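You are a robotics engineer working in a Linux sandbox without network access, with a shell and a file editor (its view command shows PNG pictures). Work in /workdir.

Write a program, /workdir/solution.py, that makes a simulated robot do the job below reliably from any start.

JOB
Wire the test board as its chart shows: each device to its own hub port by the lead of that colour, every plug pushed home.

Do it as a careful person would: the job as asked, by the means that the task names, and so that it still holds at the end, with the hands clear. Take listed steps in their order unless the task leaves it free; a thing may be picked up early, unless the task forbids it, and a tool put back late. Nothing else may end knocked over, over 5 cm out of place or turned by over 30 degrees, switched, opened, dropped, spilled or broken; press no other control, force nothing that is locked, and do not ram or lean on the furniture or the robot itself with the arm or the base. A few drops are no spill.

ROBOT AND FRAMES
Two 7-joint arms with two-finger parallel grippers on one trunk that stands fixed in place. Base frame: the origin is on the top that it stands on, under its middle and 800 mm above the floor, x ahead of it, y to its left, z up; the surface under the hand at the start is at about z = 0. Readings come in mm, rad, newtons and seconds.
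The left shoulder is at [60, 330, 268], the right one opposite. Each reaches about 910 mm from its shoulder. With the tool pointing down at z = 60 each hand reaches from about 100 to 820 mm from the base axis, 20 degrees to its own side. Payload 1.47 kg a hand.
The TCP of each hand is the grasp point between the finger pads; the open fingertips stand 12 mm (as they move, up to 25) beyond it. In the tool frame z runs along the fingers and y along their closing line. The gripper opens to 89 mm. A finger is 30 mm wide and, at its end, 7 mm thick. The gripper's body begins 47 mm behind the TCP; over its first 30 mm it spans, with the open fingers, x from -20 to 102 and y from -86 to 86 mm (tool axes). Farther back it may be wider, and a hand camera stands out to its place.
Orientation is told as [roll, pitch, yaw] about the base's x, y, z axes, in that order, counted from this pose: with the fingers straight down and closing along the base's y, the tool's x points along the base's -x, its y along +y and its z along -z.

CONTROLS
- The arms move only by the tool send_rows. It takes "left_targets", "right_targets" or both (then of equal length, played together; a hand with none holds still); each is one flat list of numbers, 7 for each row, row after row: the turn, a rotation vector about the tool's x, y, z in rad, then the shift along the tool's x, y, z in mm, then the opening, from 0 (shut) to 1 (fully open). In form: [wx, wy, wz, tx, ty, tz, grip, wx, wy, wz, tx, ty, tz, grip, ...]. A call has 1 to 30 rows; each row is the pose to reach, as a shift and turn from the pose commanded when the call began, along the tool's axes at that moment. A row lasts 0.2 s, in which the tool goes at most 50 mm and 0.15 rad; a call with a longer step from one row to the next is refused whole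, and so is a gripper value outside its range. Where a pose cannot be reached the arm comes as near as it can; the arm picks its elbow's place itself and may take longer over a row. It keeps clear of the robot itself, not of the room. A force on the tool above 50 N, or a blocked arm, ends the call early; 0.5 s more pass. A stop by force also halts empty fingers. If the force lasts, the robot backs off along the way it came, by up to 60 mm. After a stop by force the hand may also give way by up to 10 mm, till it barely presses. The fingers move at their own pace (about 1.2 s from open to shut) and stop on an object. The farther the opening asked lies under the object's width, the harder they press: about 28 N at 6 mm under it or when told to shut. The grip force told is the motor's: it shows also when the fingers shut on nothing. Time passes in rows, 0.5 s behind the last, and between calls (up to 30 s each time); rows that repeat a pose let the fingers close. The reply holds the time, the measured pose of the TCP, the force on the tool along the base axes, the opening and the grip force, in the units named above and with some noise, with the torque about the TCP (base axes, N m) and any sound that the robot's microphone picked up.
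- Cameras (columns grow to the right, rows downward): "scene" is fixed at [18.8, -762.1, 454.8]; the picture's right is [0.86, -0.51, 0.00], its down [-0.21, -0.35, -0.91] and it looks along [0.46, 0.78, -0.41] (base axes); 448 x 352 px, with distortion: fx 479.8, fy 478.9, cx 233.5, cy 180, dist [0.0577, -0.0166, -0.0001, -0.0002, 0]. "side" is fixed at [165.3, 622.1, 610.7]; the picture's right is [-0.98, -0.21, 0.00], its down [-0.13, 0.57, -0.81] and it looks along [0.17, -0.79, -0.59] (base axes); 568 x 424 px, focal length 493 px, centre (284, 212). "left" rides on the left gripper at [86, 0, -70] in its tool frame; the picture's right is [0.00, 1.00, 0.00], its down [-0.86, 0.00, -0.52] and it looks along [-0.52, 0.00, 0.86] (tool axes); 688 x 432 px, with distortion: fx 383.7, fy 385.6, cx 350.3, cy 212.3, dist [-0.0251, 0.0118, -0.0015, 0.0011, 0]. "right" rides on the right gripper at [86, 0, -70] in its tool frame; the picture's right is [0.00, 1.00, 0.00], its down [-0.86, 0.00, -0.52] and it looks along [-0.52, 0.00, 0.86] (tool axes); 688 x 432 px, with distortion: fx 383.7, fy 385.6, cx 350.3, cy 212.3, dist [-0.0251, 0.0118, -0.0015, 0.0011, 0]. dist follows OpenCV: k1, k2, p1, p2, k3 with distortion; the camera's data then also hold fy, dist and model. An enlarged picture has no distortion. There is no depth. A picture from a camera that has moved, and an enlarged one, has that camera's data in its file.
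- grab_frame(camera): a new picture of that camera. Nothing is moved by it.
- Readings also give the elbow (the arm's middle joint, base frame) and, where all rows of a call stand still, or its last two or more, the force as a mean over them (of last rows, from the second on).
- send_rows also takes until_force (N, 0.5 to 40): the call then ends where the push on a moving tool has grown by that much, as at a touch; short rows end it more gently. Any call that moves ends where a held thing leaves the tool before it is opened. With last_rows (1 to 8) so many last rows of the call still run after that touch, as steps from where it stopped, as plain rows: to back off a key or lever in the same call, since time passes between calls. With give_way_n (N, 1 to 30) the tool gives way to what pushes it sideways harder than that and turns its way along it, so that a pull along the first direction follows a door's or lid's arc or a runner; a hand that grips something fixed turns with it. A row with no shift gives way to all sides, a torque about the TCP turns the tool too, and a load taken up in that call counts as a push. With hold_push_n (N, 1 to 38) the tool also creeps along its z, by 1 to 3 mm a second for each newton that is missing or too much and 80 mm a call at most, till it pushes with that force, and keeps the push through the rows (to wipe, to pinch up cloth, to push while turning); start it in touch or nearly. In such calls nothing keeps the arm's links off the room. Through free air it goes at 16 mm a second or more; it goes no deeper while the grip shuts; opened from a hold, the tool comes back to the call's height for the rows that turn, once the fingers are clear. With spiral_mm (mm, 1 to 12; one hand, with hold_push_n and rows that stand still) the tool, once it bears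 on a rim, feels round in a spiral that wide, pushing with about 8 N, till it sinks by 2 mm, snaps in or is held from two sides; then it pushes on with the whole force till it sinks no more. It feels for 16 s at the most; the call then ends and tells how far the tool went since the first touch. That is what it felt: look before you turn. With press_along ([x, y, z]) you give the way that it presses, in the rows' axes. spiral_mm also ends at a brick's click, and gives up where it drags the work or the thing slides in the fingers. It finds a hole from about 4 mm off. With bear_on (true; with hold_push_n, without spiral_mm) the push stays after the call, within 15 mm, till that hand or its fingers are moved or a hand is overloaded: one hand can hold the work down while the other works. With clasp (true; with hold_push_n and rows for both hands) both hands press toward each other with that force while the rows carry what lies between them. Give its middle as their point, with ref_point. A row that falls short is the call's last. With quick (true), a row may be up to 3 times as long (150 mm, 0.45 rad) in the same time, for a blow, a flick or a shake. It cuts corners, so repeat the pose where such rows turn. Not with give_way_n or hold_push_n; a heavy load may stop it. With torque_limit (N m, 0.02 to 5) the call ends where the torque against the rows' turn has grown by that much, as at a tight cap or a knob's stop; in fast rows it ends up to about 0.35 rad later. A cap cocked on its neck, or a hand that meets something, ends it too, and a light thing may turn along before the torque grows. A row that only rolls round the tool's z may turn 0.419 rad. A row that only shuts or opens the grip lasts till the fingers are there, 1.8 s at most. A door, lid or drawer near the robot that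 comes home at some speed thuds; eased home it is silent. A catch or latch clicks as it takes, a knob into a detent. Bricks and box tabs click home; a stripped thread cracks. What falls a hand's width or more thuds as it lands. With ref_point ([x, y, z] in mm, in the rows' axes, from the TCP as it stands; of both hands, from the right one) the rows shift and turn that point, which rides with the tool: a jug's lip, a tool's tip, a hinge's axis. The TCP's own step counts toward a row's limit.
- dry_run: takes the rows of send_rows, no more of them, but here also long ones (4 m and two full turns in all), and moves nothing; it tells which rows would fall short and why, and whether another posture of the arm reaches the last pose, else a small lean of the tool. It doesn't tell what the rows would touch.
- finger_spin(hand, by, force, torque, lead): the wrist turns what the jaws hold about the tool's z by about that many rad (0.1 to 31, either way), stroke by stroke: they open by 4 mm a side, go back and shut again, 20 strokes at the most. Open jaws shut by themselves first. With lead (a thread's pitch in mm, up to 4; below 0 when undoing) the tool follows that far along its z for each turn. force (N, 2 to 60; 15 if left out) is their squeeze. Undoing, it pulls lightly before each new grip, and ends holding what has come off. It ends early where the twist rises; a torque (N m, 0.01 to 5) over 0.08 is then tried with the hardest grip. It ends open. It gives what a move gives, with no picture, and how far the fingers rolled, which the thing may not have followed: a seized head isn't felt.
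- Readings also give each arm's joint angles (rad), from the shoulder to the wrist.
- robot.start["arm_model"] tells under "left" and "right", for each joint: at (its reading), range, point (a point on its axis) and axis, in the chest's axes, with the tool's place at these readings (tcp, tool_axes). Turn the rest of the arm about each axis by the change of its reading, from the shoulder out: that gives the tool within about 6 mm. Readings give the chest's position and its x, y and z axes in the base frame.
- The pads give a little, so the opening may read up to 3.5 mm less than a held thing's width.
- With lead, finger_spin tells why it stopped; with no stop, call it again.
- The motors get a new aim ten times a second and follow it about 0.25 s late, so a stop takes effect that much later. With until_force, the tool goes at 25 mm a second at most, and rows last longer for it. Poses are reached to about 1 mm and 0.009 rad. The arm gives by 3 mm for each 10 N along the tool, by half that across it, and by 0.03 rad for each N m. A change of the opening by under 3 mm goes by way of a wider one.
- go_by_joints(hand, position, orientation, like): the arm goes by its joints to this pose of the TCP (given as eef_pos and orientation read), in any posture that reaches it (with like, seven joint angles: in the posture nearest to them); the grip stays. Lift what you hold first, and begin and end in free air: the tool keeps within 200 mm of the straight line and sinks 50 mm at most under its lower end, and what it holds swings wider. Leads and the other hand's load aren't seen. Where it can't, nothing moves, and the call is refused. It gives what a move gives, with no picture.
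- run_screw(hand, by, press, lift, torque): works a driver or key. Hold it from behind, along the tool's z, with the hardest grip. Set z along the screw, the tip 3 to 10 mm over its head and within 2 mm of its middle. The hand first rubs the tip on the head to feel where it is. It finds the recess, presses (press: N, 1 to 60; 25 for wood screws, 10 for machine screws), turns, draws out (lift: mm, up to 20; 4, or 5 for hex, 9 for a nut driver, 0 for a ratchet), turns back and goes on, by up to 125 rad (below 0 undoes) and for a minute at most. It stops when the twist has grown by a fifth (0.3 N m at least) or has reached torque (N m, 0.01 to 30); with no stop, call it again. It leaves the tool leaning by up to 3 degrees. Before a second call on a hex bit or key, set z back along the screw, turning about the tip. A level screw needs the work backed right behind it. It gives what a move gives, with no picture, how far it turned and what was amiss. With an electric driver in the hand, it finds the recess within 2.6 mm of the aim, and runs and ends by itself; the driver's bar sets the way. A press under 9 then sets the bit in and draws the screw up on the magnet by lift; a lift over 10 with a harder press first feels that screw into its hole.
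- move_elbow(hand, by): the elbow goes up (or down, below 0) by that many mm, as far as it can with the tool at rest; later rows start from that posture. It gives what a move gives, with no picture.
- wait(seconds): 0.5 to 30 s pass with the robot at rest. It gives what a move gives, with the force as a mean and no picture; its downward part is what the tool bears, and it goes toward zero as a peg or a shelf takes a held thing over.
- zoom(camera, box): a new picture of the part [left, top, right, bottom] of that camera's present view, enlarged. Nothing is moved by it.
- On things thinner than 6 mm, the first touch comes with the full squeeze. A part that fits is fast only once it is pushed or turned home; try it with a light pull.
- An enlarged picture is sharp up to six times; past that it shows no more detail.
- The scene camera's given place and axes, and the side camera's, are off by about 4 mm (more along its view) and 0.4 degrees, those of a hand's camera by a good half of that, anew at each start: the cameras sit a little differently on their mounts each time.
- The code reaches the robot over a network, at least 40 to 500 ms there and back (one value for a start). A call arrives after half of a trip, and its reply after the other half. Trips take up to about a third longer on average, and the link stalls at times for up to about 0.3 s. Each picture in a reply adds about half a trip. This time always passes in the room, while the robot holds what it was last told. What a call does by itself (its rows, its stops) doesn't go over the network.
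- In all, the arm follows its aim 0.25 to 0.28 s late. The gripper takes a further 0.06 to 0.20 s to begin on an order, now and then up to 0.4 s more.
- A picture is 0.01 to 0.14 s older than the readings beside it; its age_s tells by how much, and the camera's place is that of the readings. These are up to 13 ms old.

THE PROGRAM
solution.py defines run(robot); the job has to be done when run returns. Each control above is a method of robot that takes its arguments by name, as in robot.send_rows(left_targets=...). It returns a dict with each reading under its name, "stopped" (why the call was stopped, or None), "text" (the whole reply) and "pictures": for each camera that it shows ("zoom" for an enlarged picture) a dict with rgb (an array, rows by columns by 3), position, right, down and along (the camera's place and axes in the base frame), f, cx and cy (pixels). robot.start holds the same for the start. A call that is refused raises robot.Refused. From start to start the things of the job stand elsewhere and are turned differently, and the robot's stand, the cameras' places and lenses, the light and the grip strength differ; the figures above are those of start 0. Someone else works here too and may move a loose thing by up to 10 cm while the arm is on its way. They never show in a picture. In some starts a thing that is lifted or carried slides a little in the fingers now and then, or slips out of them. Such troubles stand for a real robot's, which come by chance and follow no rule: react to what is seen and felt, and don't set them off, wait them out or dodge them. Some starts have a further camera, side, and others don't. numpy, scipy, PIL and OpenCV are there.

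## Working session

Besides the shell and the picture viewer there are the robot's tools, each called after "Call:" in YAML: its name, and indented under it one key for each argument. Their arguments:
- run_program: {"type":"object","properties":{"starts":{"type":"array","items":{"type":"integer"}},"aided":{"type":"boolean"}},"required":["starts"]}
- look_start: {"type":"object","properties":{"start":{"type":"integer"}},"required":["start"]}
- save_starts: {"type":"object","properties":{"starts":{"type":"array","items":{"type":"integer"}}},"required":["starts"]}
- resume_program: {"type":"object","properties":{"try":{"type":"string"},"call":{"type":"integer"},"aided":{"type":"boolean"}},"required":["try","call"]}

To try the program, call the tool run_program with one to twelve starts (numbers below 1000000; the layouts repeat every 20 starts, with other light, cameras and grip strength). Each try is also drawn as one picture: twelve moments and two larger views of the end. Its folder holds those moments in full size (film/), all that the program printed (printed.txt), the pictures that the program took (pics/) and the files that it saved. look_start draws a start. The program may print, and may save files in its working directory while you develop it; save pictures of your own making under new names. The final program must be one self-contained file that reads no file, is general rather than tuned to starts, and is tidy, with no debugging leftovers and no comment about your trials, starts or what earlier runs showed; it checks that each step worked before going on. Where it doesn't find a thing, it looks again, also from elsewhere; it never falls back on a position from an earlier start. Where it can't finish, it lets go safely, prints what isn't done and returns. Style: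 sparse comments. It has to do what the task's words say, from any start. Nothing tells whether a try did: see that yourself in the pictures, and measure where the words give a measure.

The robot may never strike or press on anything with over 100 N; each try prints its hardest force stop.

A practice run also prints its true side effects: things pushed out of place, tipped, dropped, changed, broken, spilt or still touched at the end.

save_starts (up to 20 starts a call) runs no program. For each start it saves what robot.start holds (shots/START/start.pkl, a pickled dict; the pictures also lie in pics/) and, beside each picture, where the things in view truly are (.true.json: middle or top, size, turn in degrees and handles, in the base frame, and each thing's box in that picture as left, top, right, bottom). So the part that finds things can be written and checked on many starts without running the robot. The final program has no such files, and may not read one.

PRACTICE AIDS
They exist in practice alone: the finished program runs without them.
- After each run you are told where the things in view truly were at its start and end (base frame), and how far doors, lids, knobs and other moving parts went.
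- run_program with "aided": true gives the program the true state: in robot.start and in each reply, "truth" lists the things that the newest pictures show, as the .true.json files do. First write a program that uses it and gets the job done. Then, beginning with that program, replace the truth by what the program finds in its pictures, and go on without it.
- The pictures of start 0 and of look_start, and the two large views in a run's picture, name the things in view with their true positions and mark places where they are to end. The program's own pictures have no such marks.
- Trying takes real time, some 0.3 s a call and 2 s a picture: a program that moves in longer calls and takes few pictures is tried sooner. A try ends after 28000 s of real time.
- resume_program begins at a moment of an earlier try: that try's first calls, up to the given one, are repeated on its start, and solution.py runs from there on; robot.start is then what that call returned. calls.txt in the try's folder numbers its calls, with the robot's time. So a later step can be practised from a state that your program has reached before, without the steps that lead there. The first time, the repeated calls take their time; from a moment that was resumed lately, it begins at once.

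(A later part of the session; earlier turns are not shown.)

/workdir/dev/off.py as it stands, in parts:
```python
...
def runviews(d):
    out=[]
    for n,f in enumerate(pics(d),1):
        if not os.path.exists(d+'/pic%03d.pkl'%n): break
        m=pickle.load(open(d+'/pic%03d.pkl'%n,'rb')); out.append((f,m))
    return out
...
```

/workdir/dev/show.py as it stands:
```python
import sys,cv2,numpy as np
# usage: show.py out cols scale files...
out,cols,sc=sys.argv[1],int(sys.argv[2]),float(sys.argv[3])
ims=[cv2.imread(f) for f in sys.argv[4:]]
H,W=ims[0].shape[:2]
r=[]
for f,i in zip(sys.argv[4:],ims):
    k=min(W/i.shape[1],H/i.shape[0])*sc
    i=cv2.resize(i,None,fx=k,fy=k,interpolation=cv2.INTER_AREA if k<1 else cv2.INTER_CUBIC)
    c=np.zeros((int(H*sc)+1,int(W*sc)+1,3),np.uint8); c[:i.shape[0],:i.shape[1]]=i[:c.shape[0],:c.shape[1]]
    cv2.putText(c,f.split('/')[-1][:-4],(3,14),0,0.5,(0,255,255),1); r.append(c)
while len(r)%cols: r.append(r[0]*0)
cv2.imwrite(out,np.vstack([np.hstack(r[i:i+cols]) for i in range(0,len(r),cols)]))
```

Call:
run_program:
  starts: [0,1,3,7,12,13,14,18]
  aided: true

```text
start 0: the program ran to its end; ended at 354 s after 162 calls; force stops 0; side effects: none; picture: runs/007_start0/film.png
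truly, at the start (base frame, mm): green lead middle [210.0, 193.0, 3.0]; green plug middle [338.0, 163.0, 7.0], turned -118.0 degrees; green plug middle [308.0, 106.0, 7.0], turned -118.0 degrees; red lead middle [212.0, -13.0, 5.0]; red plug middle [334.0, 17.0, 7.0], turned -95.0 degrees; red plug middle [342.0, -48.0, 7.0], turned -90.0 degrees; blue lead middle [238.0, -72.0, 3.0]; blue plug middle [365.0, -91.0, 7.0], turned -117.0 degrees; blue plug middle [342.0, -155.0, 7.0], turned -111.0 degrees; yellow lead middle [266.0, -226.0, 3.0]; yellow plug middle [396.0, -213.0, 7.0], turned -98.0 degrees; yellow plug middle [387.0, -277.0, 7.0], turned -98.0 degrees; blue chip capsule middle [162.0, 215.0, 6.0], turned 180.0 degrees
truly, at the end (base frame, mm): green lead middle [320.0, 14.0, 19.0]; green plug middle [439.0, 80.0, 40.0], turned -90.0 degrees; green plug middle [439.0, -79.0, 40.0], turned -90.0 degrees; red lead middle [348.0, -77.0, 27.0]; red plug middle [439.0, -200.0, 40.0], turned -91.0 degrees; red plug middle [439.0, -3.0, 40.0], turned -89.0 degrees; blue lead middle [298.0, -101.0, 11.0]; blue plug middle [439.0, -117.0, 40.0], turned -90.0 degrees; blue plug middle [378.0, -186.0, 7.0], turned -111.0 degrees; yellow lead middle [348.0, 35.0, 28.0]; yellow plug middle [439.0, -41.0, 40.0], turned -90.0 degrees; yellow plug middle [439.0, 164.0, 40.0], turned -89.0 degrees; carrier leaflet middle [449.0, 520.0, 133.0], turned -90.0 degrees; blue chip capsule middle [254.0, 22.0, 6.0], turned -9.0 degrees
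no free plug

start 1: the program ran to its end; ended at 309 s after 162 calls; force stops 0; side effects: none; picture: runs/007_start1/film.png
truly, at the start (base frame, mm): green lead middle [272.0, 147.0, 3.0]; green plug middle [395.0, 191.0, 7.0], turned -84.0 degrees; green plug middle [401.0, 127.0, 7.0], turned -84.0 degrees; red lead middle [224.0, -32.0, 3.0]; red plug middle [331.0, 43.0, 7.0], turned -69.0 degrees; red plug middle [354.0, -16.0, 7.0], turned -69.0 degrees; blue lead middle [216.0, -133.0, 3.0]; blue plug middle [345.0, -114.0, 7.0], turned -96.0 degrees; blue plug middle [339.0, -178.0, 7.0], turned -96.0 degrees; yellow lead middle [221.0, -325.0, 3.0]; yellow plug middle [329.0, -251.0, 7.0], turned -69.0 degrees; yellow plug middle [351.0, -311.0, 7.0], turned -69.0 degrees; blue chip capsule middle [162.0, 215.0, 6.0], turned 180.0 degrees; brass ballast ring middle [172.0, 265.0, 6.0], turned 180.0 degrees
truly, at the end (base frame, mm): green lead middle [339.0, -5.0, 30.0]; green plug middle [439.0, 79.0, 40.0], turned -89.0 degrees; green plug middle [439.0, -79.0, 40.0], turned -90.0 degrees; red lead middle [339.0, -99.0, 24.0]; red plug middle [439.0, -200.0, 40.0], turned -90.0 degrees; red plug middle [439.0, -3.0, 40.0], turned -90.0 degrees; blue lead middle [319.0, -201.0, 20.0]; blue plug middle [439.0, -117.0, 40.0], turned -90.0 degrees; blue plug middle [439.0, -285.0, 40.0], turned -90.0 degrees; yellow lead middle [301.0, -136.0, 12.0]; yellow plug middle [439.0, -41.0, 40.0], turned -90.0 degrees; yellow plug middle [359.0, -304.0, 7.0], turned -147.0 degrees; carrier leaflet middle [449.0, 520.0, 133.0], turned -90.0 degrees; blue chip capsule middle [162.0, 215.0, 6.0], turned 180.0 degrees; brass ballast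 ring middle [172.0, 265.0, 6.0], turned 180.0 degrees; red funnel insert middle [230.0, 445.0, 14.0], turned 180.0 degrees
no free plug

start 3: the program ran to its end; ended at 274 s after 142 calls; force stops 0; side effects: none; picture: runs/007_start3/film.png
truly, at the start (base frame, mm): green lead middle [137.0, 50.0, 4.0]; green plug middle [261.0, 84.0, 8.0], turned -90.0 degrees; green plug middle [265.0, 20.0, 7.0], turned -89.0 degrees; red lead middle [266.0, 71.0, 3.0]; red plug middle [391.0, 110.0, 7.0], turned -87.0 degrees; red plug middle [395.0, 46.0, 7.0], turned -87.0 degrees; blue lead middle [222.0, -174.0, 3.0]; blue plug middle [306.0, -74.0, 7.0], turned -54.0 degrees; blue plug middle [344.0, -126.0, 7.0], turned -54.0 degrees; yellow lead middle [187.0, -310.0, 3.0]; yellow plug middle [282.0, -220.0, 7.0], turned -60.0 degrees; yellow plug middle [313.0, -276.0, 7.0], turned -60.0 degrees; blue chip capsule middle [162.0, 215.0, 6.0], turned 180.0 degrees; brass ballast ring middle [172.0, 265.0, 6.0], turned 180.0 degrees
truly, at the end (base frame, mm): green lead middle [336.0, -40.0, 21.0]; green plug middle [439.0, 79.0, 40.0], turned -87.0 degrees; green plug middle [439.0, -79.0, 40.0], turned -90.0 degrees; red lead middle [360.0, -86.0, 29.0]; red plug middle [439.0, -4.0, 40.0], turned -88.0 degrees; red plug middle [439.0, -200.0, 40.0], turned -91.0 degrees; blue lead middle [311.0, -124.0, 11.0]; blue plug middle [439.0, -117.0, 40.0], turned -90.0 degrees; blue plug middle [430.0, -132.0, 7.0], turned -77.0 degrees; yellow lead middle [286.0, -65.0, 37.0]; yellow plug middle [348.0, -166.0, 7.0], turned 54.0 degrees; yellow plug middle [439.0, -41.0, 40.0], turned -90.0 degrees; carrier leaflet middle [449.0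, 520.0, 133.0], turned -90.0 degrees; red funnel insert middle [230.0, 445.0, 14.0], turned 180.0 degrees; numbered carrier body middle [168.0, 442.0, 15.0], turned -160.0 degrees; ribbed carrier foot middle [197.0, 510.0, 9.0], turned 180.0 degrees
no free plug

start 7: the program ran to its end; ended at 320 s after 161 calls; force stops 0; side effects: none; picture: runs/007_start7/film.png
truly, at the start (base frame, mm): green lead middle [238.0, 77.0, 3.0]; green plug middle [341.0, 158.0, 7.0], turned -66.0 degrees; green plug middle [367.0, 99.0, 7.0], turned -66.0 degrees; red lead middle [259.0, -12.0, 3.0]; red plug middle [384.0, 28.0, 7.0], turned -87.0 degrees; red plug middle [388.0, -36.0, 7.0], turned -87.0 degrees; blue lead middle [235.0, -119.0, 3.0]; blue plug middle [359.0, -79.0, 7.0], turned -86.0 degrees; blue plug middle [363.0, -143.0, 7.0], turned -86.0 degrees; yellow lead middle [179.0, -217.0, 3.0]; yellow plug middle [309.0, -227.0, 7.0], turned -109.0 degrees; yellow plug middle [289.0, -288.0, 7.0], turned -109.0 degrees; blue chip capsule middle [162.0, 215.0, 6.0], turned 180.0 degrees; brass ballast ring middle [172.0, 265.0, 6.0], turned 180.0 degrees
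truly, at the end (base frame, mm): green lead middle [311.0, 70.0, 11.0]; green plug middle [439.0, 80.0, 40.0], turned -90.0 degrees; green plug middle [419.0, 105.0, 7.0], turned -56.0 degrees; red lead middle [325.0, -124.0, 21.0]; red plug middle [439.0, -3.0, 40.0], turned -90.0 degrees; red plug middle [439.0, -200.0, 40.0], turned -90.0 degrees; blue lead middle [325.0, -174.0, 22.0]; blue plug middle [439.0, -117.0, 40.0], turned -90.0 degrees; blue plug middle [439.0, -285.0, 40.0], turned -90.0 degrees; yellow lead middle [342.0, 61.0, 25.0]; yellow plug middle [439.0, -41.0, 40.0], turned -90.0 degrees; yellow plug middle [439.0, 165.0, 40.0], turned -90.0 degrees; carrier leaflet middle [449.0, 520.0, 133.0], turned -90.0 degrees; blue chip capsule middle [162.0, 215.0, 6.0], turned 180.0 degrees; brass ballast ring middle [172.0, 265.0, 6.0], turned 180.0 degrees; red funnel insert middle [230.0, 445.0, 14.0], turned 180.0 degrees
no free plug

start 12: the program ran to its end; ended at 227 s after 113 calls; force stops 0; side effects: tb yellow lead b is still touched; picture: runs/007_start12/film.png
truly, at the start (base frame, mm): green lead middle [166.0, 98.0, 4.0]; green plug middle [289.0, 144.0, 7.0], turned -84.0 degrees; green plug middle [296.0, 80.0, 7.0], turned -84.0 degrees; red lead middle [282.0, 81.0, 3.0]; red plug middle [404.0, 129.0, 7.0], turned -83.0 degrees; red plug middle [412.0, 65.0, 7.0], turned -83.0 degrees; blue lead middle [239.0, -139.0, 4.0]; blue plug middle [366.0, -93.0, 7.0], turned -84.0 degrees; blue plug middle [364.0, -162.0, 7.0], turned -83.0 degrees; yellow lead middle [246.0, -217.0, 3.0]; yellow plug middle [377.0, -221.0, 7.0], turned -100.0 degrees; yellow plug middle [359.0, -281.0, 7.0], turned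 -107.0 degrees; blue chip capsule middle [162.0, 215.0, 6.0], turned 180.0 degrees; brass ballast ring middle [172.0, 265.0, 6.0], turned 180.0 degrees
truly, at the end (base frame, mm): green lead middle [272.0, -28.0, 13.0]; green plug middle [276.0, 144.0, 7.0], turned -20.0 degrees; green plug middle [439.0, -79.0, 40.0], turned -90.0 degrees; red lead middle [314.0, 20.0, 13.0]; red plug middle [439.0, -3.0, 40.0], turned -90.0 degrees; red plug middle [426.0, 67.0, 7.0], turned -63.0 degrees; blue lead middle [296.0, -117.0, 12.0]; blue plug middle [439.0, -117.0, 40.0], turned -90.0 degrees; blue plug middle [392.0, -174.0, 7.0], turned -95.0 degrees; yellow lead middle [319.0, 36.0, 35.0]; yellow plug middle [439.0, -41.0, 40.0], turned -90.0 degrees; yellow plug middle [406.0, 123.0, 78.0], turned -95.0 degrees; blue chip capsule middle [162.0, 215.0, 6.0], turned 180.0 degrees; brass ballast ring middle [172.0, 265.0, 6.0], turned 180.0 degrees; red funnel insert middle [230.0, 445.0, 14.0], turned 180.0 degrees; carrier leaflet middle [449.0, 520.0, 133.0], turned -90.0 degrees
snag

start 13: the program ran to its end; ended at 261 s after 131 calls; force stops 0; side effects: tb yellow lead a is still touched; picture: runs/007_start13/film.png
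truly, at the start (base frame, mm): green lead middle [163.0, 73.0, 3.0]; green plug middle [280.0, 132.0, 7.0], turned -77.0 degrees; green plug middle [294.0, 69.0, 7.0], turned -77.0 degrees; red lead middle [297.0, 97.0, 6.0]; red plug middle [426.0, 87.0, 7.0], turned -109.0 degrees; red plug middle [405.0, 26.0, 7.0], turned -109.0 degrees; blue lead middle [204.0, -109.0, 4.0]; blue plug middle [345.0, -67.0, 7.0], turned -81.0 degrees; blue plug middle [311.0, -133.0, 7.0], turned -73.0 degrees; yellow lead middle [238.0, -194.0, 4.0]; yellow plug middle [351.0, -200.0, 7.0], turned -118.0 degrees; yellow plug middle [363.0, -267.0, 7.0], turned -112.0 degrees; blue chip capsule middle [162.0, 265.0, 6.0], turned 180.0 degrees; brass ballast ring middle [172.0, 315.0, 6.0], turned 180.0 degrees
truly, at the end (base frame, mm): green lead middle [264.0, 134.0, 12.0]; green plug middle [439.0, 130.0, 40.0], turned -90.0 degrees; green plug middle [296.0, 68.0, 7.0], turned -88.0 degrees; red lead middle [311.0, 91.0, 19.0]; red plug middle [439.0, 47.0, 40.0], turned -90.0 degrees; red plug middle [395.0, 28.0, 7.0], turned -107.0 degrees; blue lead middle [319.0, -151.0, 20.0]; blue plug middle [439.0, -67.0, 40.0], turned -90.0 degrees; blue plug middle [439.0, -235.0, 40.0], turned -90.0 degrees; yellow lead middle [315.0, 68.0, 40.0]; yellow plug middle [405.0, 120.0, 75.0], turned 162.0 degrees; yellow plug middle [439.0, 9.0, 40.0], turned -90.0 degrees; blue chip capsule middle [162.0, 265.0, 6.0], turned 180.0 degrees; brass ballast ring middle [172.0, 315.0, 6.0], turned 180.0 degrees; carrier leaflet middle [449.0, 570.0, 133.0], turned -90.0 degrees; red funnel insert middle [230.0, 495.0, 14.0], turned 180.0 degrees
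snag

start 14: the program ran to its end; ended at 339 s after 163 calls; force stops 0; side effects: none; picture: runs/007_start14/film.png
truly, at the start (base frame, mm): green lead middle [169.0, -29.0, 3.0]; green plug middle [288.0, 25.0, 7.0], turned -80.0 degrees; green plug middle [299.0, -38.0, 7.0], turned -80.0 degrees; red lead middle [269.0, -93.0, 3.0]; red plug middle [404.0, -88.0, 7.0], turned -115.0 degrees; red plug middle [377.0, -146.0, 7.0], turned -115.0 degrees; blue lead middle [197.0, -257.0, 4.0]; blue plug middle [309.0, -200.0, 7.0], turned -80.0 degrees; blue plug middle [335.0, -273.0, 7.0], turned -83.0 degrees; yellow lead middle [210.0, -301.0, 4.0]; yellow plug middle [335.0, -340.0, 7.0], turned -123.0 degrees; yellow plug middle [301.0, -394.0, 7.0], turned -119.0 degrees; blue chip capsule middle [162.0, 115.0, 6.0], turned -180.0 degrees
truly, at the end (base frame, mm): green lead middle [319.0, -106.0, 18.0]; green plug middle [439.0, -20.0, 40.0], turned -90.0 degrees; green plug middle [439.0, -179.0, 40.0], turned -90.0 degrees; red lead middle [308.0, -98.0, 11.0]; red plug middle [412.0, -83.0, 7.0], turned -126.0 degrees; red plug middle [439.0, -103.0, 40.0], turned -90.0 degrees; blue lead middle [327.0, -283.0, 25.0]; blue plug middle [439.0, -217.0, 40.0], turned -90.0 degrees; blue plug middle [439.0, -385.0, 40.0], turned -168.0 degrees; yellow lead middle [336.0, -234.0, 40.0]; yellow plug middle [362.0, -161.0, 27.0], turned 40.0 degrees; yellow plug middle [439.0, -141.0, 40.0], turned -90.0 degrees; carrier leaflet middle [449.0, 420.0, 133.0], turned -90.0 degrees; red funnel insert middle [230.0, 345.0, 14.0], turned 180.0 degrees; ribbed carrier foot middle [197.0, 410.0, 9.0], turned -180.0 degrees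; numbered carrier body middle [168.0, 342.0, 15.0], turned -160.0 degrees
no free plug

start 18: the program ran to its end; ended at 318 s after 160 calls; force stops 0; side effects: nc chip tipped; picture: runs/007_start18/film.png
truly, at the start (base frame, mm): green lead middle [203.0, 159.0, 3.0]; green plug middle [334.0, 137.0, 7.0], turned -117.0 degrees; green plug middle [305.0, 80.0, 7.0], turned -117.0 degrees; red lead middle [272.0, 27.0, 3.0]; red plug middle [401.0, 12.0, 7.0], turned -111.0 degrees; red plug middle [379.0, -48.0, 7.0], turned -111.0 degrees; blue lead middle [268.0, -174.0, 4.0]; blue plug middle [381.0, -118.0, 7.0], turned -75.0 degrees; blue plug middle [398.0, -180.0, 7.0], turned -75.0 degrees; yellow lead middle [186.0, -175.0, 3.0]; yellow plug middle [315.0, -192.0, 7.0], turned -112.0 degrees; yellow plug middle [292.0, -252.0, 7.0], turned -112.0 degrees; blue chip capsule middle [162.0, 215.0, 6.0], turned 180.0 degrees; brass ballast ring middle [172.0, 265.0, 6.0], turned 180.0 degrees
truly, at the end (base frame, mm): green lead middle [318.0, 3.0, 22.0]; green plug middle [439.0, 80.0, 40.0], turned -90.0 degrees; green plug middle [439.0, -79.0, 40.0], turned -90.0 degrees; red lead middle [303.0, 14.0, 11.0]; red plug middle [410.0, 10.0, 7.0], turned -118.0 degrees; red plug middle [439.0, -3.0, 40.0], turned -90.0 degrees; blue lead middle [344.0, -151.0, 27.0]; blue plug middle [439.0, -117.0, 40.0], turned -91.0 degrees; blue plug middle [439.0, -285.0, 40.0], turned -91.0 degrees; yellow lead middle [334.0, 33.0, 35.0]; yellow plug middle [439.0, -41.0, 40.0], turned -90.0 degrees; yellow plug middle [439.0, 165.0, 40.0], turned -90.0 degrees; blue chip capsule middle [247.0, 39.0, 8.0], turned 121.0 degrees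; carrier leaflet middle [449.0, 520.0, 133.0], turned -90.0 degrees; red funnel insert middle [230.0, 445.0, 14.0], turned 180.0 degrees; brass ballast ring middle [172.0, 265.0, 6.0], turned 180.0 degrees
no free plug
```

```bash
cd /workdir && python3 dev/show.py v/a.png 3 0.66 runs/007_start0/table*.png runs/007_start18/table*.png; grep -h "^seated\|^close" runs/007_start0/log.txt runs/007_start14/log.txt | cut -c1-120
```

```text
close r 0.85 [-1  0  2] 0 -> r 0.90 [-1  0  2] 0 0 -5.0 0.01 19.0
seated 2 True [-0.51 -0.2   0.91]
close b 0.88 [-1  0  1] 0 -> b 0.92 [-1  0  1] -0 0 -5.0 -0.46 25.0
seated 5 True [ 0.13 -0.03  0.85]
close y 0.88 [-1 -1  0] -1 -> y 0.91 [-1  0  0] -0 0 -5.0 -0.15 19.0
seated 3 True [ 0.41 -0.18  0.3 ]
close r 0.86 [-1  0  1] 0 -> r 0.91 [-1  1  1] 0 0 -5.0 0.11 25.0
seated 6 True [0.08 0.02 0.48]
close g 0.69 [-1  0  1] 1 -> g 0.91 [-1  1  1] 1 0 -5.0 -0.48 25.0
seated 1 True [-1.33 -0.    0.33]
close g 0.80 [-2  0  1] 0 -> g 0.91 [-1  0  1] -0 0 -5.0 -0.17 25.0
seated 4 True [-0.93 -0.18  0.38]
close y 0.87 [-1  1  0] -1 -> y 0.91 [0 1 0] -0 0 -5.0 -0.71 25.0
seated 0 True [-0.07 -0.06  0.42]
close g 0.67 [ 1 -2  0] -1 -> g 0.93 [ 2 -1  0] 0 0 -5.0 0.16 25.0
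seated 1 True [ 0.83  0.44 -0.22]
close b 0.86 [ 0 -1  1] -0 -> b 0.92 [0 0 1] -0 0 -5.0 0.17 25.0
seated 5 True [ 0.21  0.41 -0.14]
close g 0.71 [0 0 0] 0 -> g 0.93 [1 0 0] 0 2 -11.0 -0.12 25.0
seated 4 True [-1.27  0.33 -0.62]
close r 0.86 [ 1 -1  1] 1 -> r 0.91 [1 0 1] 0 1 -5.0 -0.42 19.0
seated 2 True [1.17 0.7  0.35]
close y 0.88 [0 0 1] 0 -> y 0.92 [0 0 1] 0 0 -5.0 -0.7 25.0
seated 3 False [-9.42  1.04  0.31]
close b 0.89 [ 1 -1  0] -26 -> b 0.93 [ 1 -1  0] -27 0 -5.0 -1.01 25.0
seated 7 True [-0.07  0.63 -0.41]
close y 0.89 [ 1 -1  0] -0 -> y 0.92 [1 0 0] 0 0 -5.0 -0.76 25.0
seated 3 True [ 0.68  0.44 -0.56]
```

View /workdir/v/a.png

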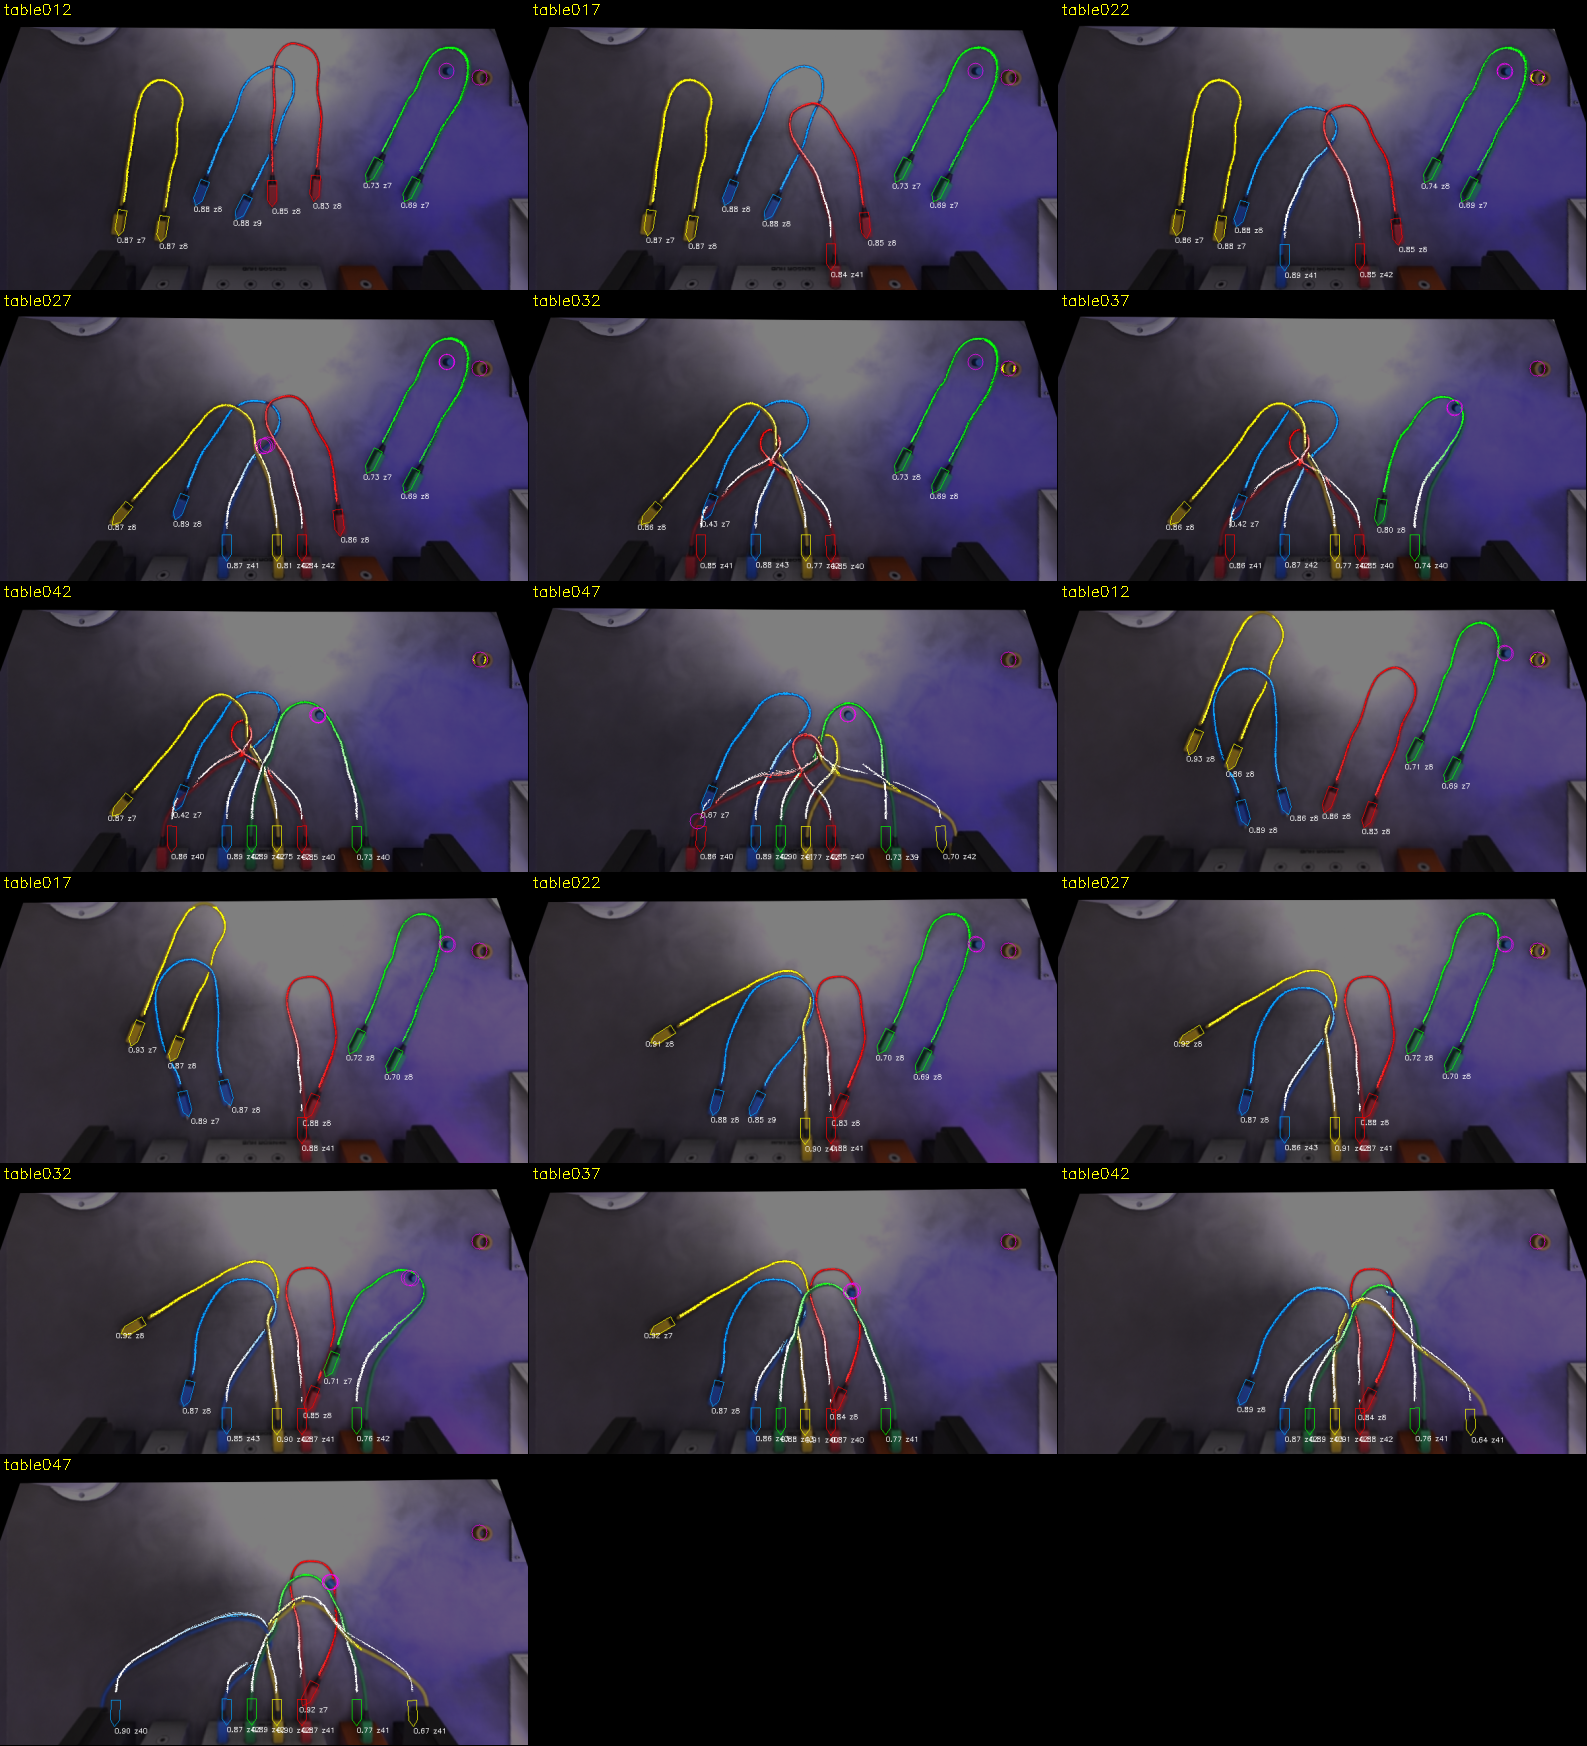

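```bash
cd /workdir && python3 dev/show.py v/a.png 3 0.66 $(ls runs/007_start12/table*.png | tail -3) $(ls runs/007_start13/table*.png | tail -3) $(ls runs/007_start3/table*.png | tail -6) $(ls runs/007_start14/table*.png | tail -6); tail -4 runs/007_start12/log.txt runs/007_start13/log.txt | cut -c1-260
```

```text
tail: option used in invalid context -- 4
```

View /workdir/v/a.png

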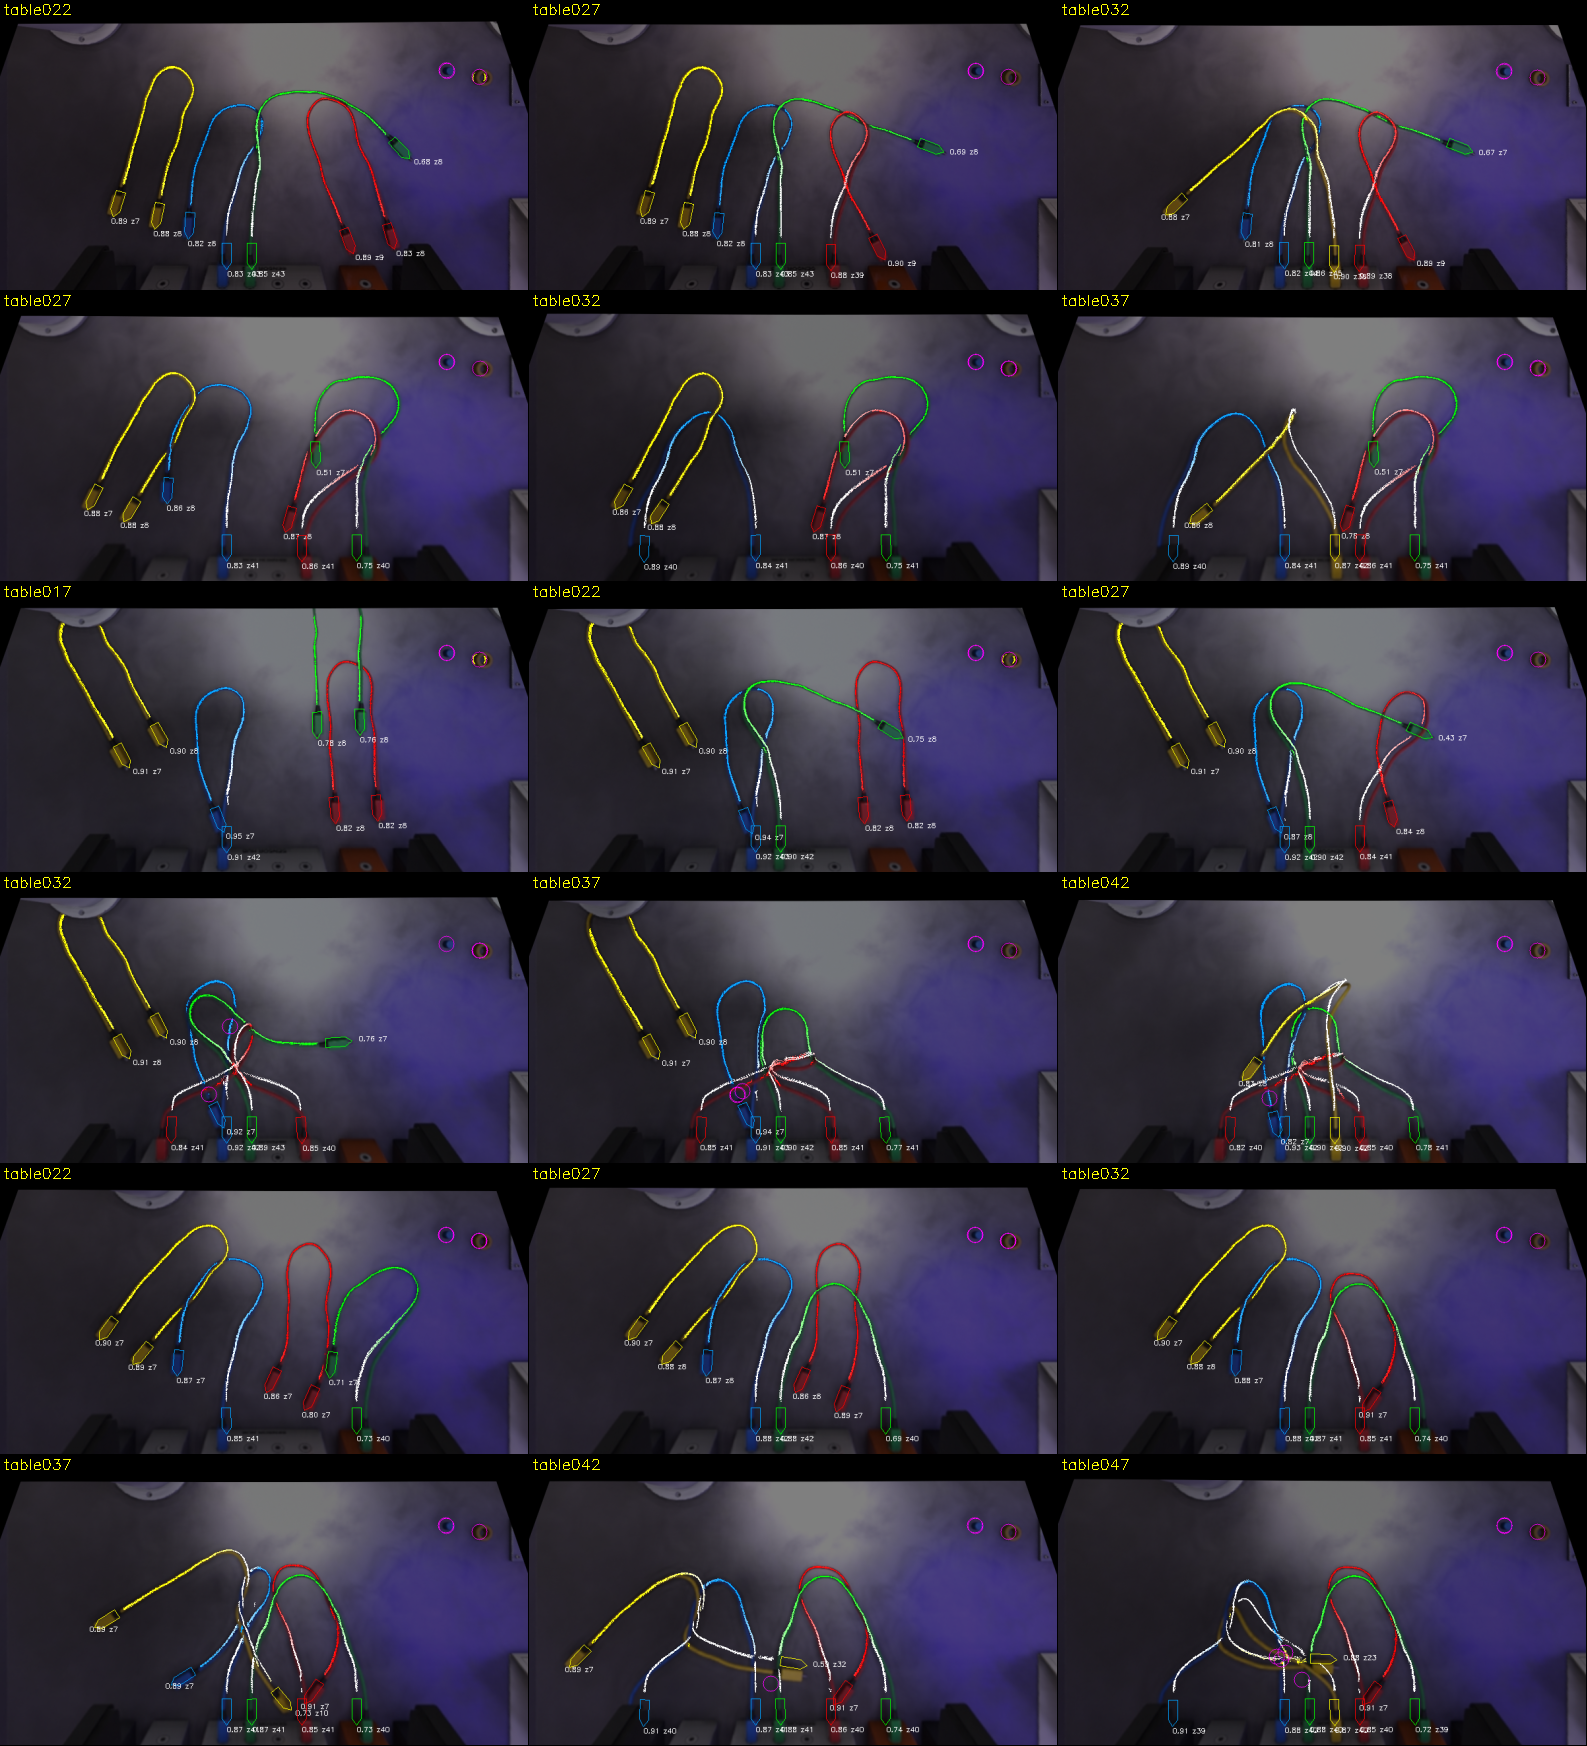

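```bash
cd /workdir && python3 dev/show.py v/a.png 4 0.8 runs/007_start14/pics/*zoom.png runs/007_start1/pics/*zoom.png | head; grep -h "^seated" runs/007_*/log.txt | awk '{print $3}' | sort | uniq -c; cat > dev/t8.py <<'EOF'
exec(open('dev/off.py').read())
for d in sorted(glob.glob('runs/007_*')):
    out=[]
    for f,m in runviews(d):
        if 'zoom' in f:
            ts=[t for t in m['truth'] if 'plug' in t['name']]
            t=min(ts,key=lambda t:np.linalg.norm(m['at']-[0,0,23]-t['centre']))
            out.append('%s t%d y%d'%((np.array(t['centre'])-m['at']).round(),t['tilt'],t['yaw']))
    print(d[9:],' | '.join(out))
EOF
python3 dev/t8.py; grep -B12 "^seated 3 False" runs/007_start14/log.txt | cut -c1-250
```

```text
      1 False
     49 True
start0 [  5.   1. -25.] t89 y-90 | [  4.   0. -25.] t90 y-90 | [  4.   0. -23.] t90 y-90 | [  5.  -0. -23.] t90 y-90 | [  6.  -0. -25.] t90 y-90 | [  5.  -0. -25.] t90 y-90 | [  5.  -0. -24.] t90 y-90
start1 [  5.   0. -23.] t90 y-90 | [  4.   0. -24.] t90 y-90 | [  5.   0. -23.] t90 y-90 | [  6.  -0. -24.] t90 y-90 | [  4.  -0. -24.] t90 y-90 | [  4.  -0. -24.] t90 y-90 | [  6.   0. -24.] t91 y-90
start12 [  6.   0. -24.] t90 y-90 | [  4.  -0. -24.] t90 y-90 | [  6.   0. -24.] t90 y-90 | [  6.  -0. -23.] t90 y-90
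start13 [  4.   0. -24.] t90 y-90 | [  4.  -0. -23.] t90 y-90 | [ 10.  -0. -24.] t90 y-90 | [  4.   0. -24.] t88 y-90 | [  4.   0. -24.] t90 y-90
start14 [  2.  -0. -23.] t90 y-90 | [  3.   0. -22.] t90 y-90 | [ 11.  -0. -24.] t90 y-90 | [  2.   0. -24.] t90 y-90 | [  5.  -0. -26.] t89 y-90 | [  4.  -0. -24.] t90 y-156 | [  3.  -0. -23.] t91 y-90
start18 [  4.  -0. -25.] t90 y-90 | [ 10.  -0. -24.] t90 y-90 | [  5.   0. -26.] t90 y-90 | [  4.   0. -26.] t90 y-90 | [  4.   0. -23.] t90 y-90 | [  6.  -0. -24.] t91 y-90 | [  3.  -0. -24.] t91 y-90
start3 [  4.   0. -24.] t90 y-90 | [  2.  -1. -23.] t90 y-90 | [  4.  -0. -25.] t90 y-90 | [  4.  -0. -23.] t90 y-90 | [  7.   0. -23.] t90 y-90 | [  4.  -0. -23.] t90 y-90
start7 [  4.   0. -25.] t90 y-90 | [  5.  -1. -27.] t90 y-90 | [  4.   0. -25.] t90 y-90 | [  6.  -0. -26.] t91 y-89 | [  3.   0. -26.] t90 y-90 | [  4.  -0. -25.] t90 y-90 | [  2.  -0. -24.] t90 y-90
close y 0.88 [0 0 1] 0 -> y 0.92 [0 0 1] 0 0 -5.0 -0.7 25.0
   mv 213.1 r [ 335.1 -339.6   80. ] rpy [-0.    0.   -0.69] err [0.2 0.6 0.3] [ 2.  3. -2.] F [ 0.5 -0.3  0.1] w 24.3  
   mv 215.5 r [ 335.1 -339.6   43.4] rpy [ 0.    0.   -0.69] err [ 0.7 -1.3  0.2] [-1.  0. -1.] F [ 0.2 -0.7  0.6] w 24.3 {'until_force': 5} 
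   mv 217.0 r [ 335.1 -339.6   31.4] rpy [ 0.    0.   -0.69] err [-0.6  0.7 -0.4] [ 0.  2. -3.] F [-0.3 -0.1  1.1] w 24.3 {'until_force': 5} 
   mv 218.6 r [ 334.8 -339.2   31.2] rpy [ 0.    0.   -0.69] err [-0.4  0.2 -0.4] [-0.  1. -0.] F [-0.6 -0.8  0.8] w 13.6  
   mv 225.3 r [ 361.7 -263.9  100. ] rpy [-0.   -0.01 -0.44] err [-0.6  0.9 -0.4] [ 3. -6.  6.] F [ 0.1 -0.6  0.3] w 13.6 {'until_force': 6} 
   mv 232.1 r [ 408.6 -141.6   81.6] rpy [-0.01 -0.   -0.01] err [ 0.6  0.9 -0.5] [ 5. -4.  7.] F [-1.1 -0.6 -0.6] w 13.6 {'until_force': 6} 
   mv 233.6 r [ 411.6 -141.5   63.3] rpy [-0.01 -0.   -0.01] err [ 0.5  0.3 -0.2] [ 5. -4.  7.] F [-0.2 -0.5  0. ] w 13.6 {'until_force': 6} 
carried True
   mv 234.9 r [ 417.6 -141.5   63.3] rpy [-0.01 -0.   -0.01] err [ 0.1  0.6 -0.4] [ 3. -2.  3.] F [-0.8 -0.5  0.2] w 13.6  
   pic 34 None [ 0.87  0.09 -0.38  2.48  0.05  0.57 -2.69] cpu 27.5
   mv 238.2 r [ 443.6 -141.5   63.3] rpy [-0.01  0.01  0.01] err [-17.4   1.    0.3] [ 5. 12. -9.] F [-0.4 -0.1  0.6] w 13.6 {'until_force': 25} ['stopped in row 11 (right hand): the force on the tool changed by as much as was asked; the commanded po
seated 3 False [-9.42  1.04  0.31]
```

View /workdir/v/a.png

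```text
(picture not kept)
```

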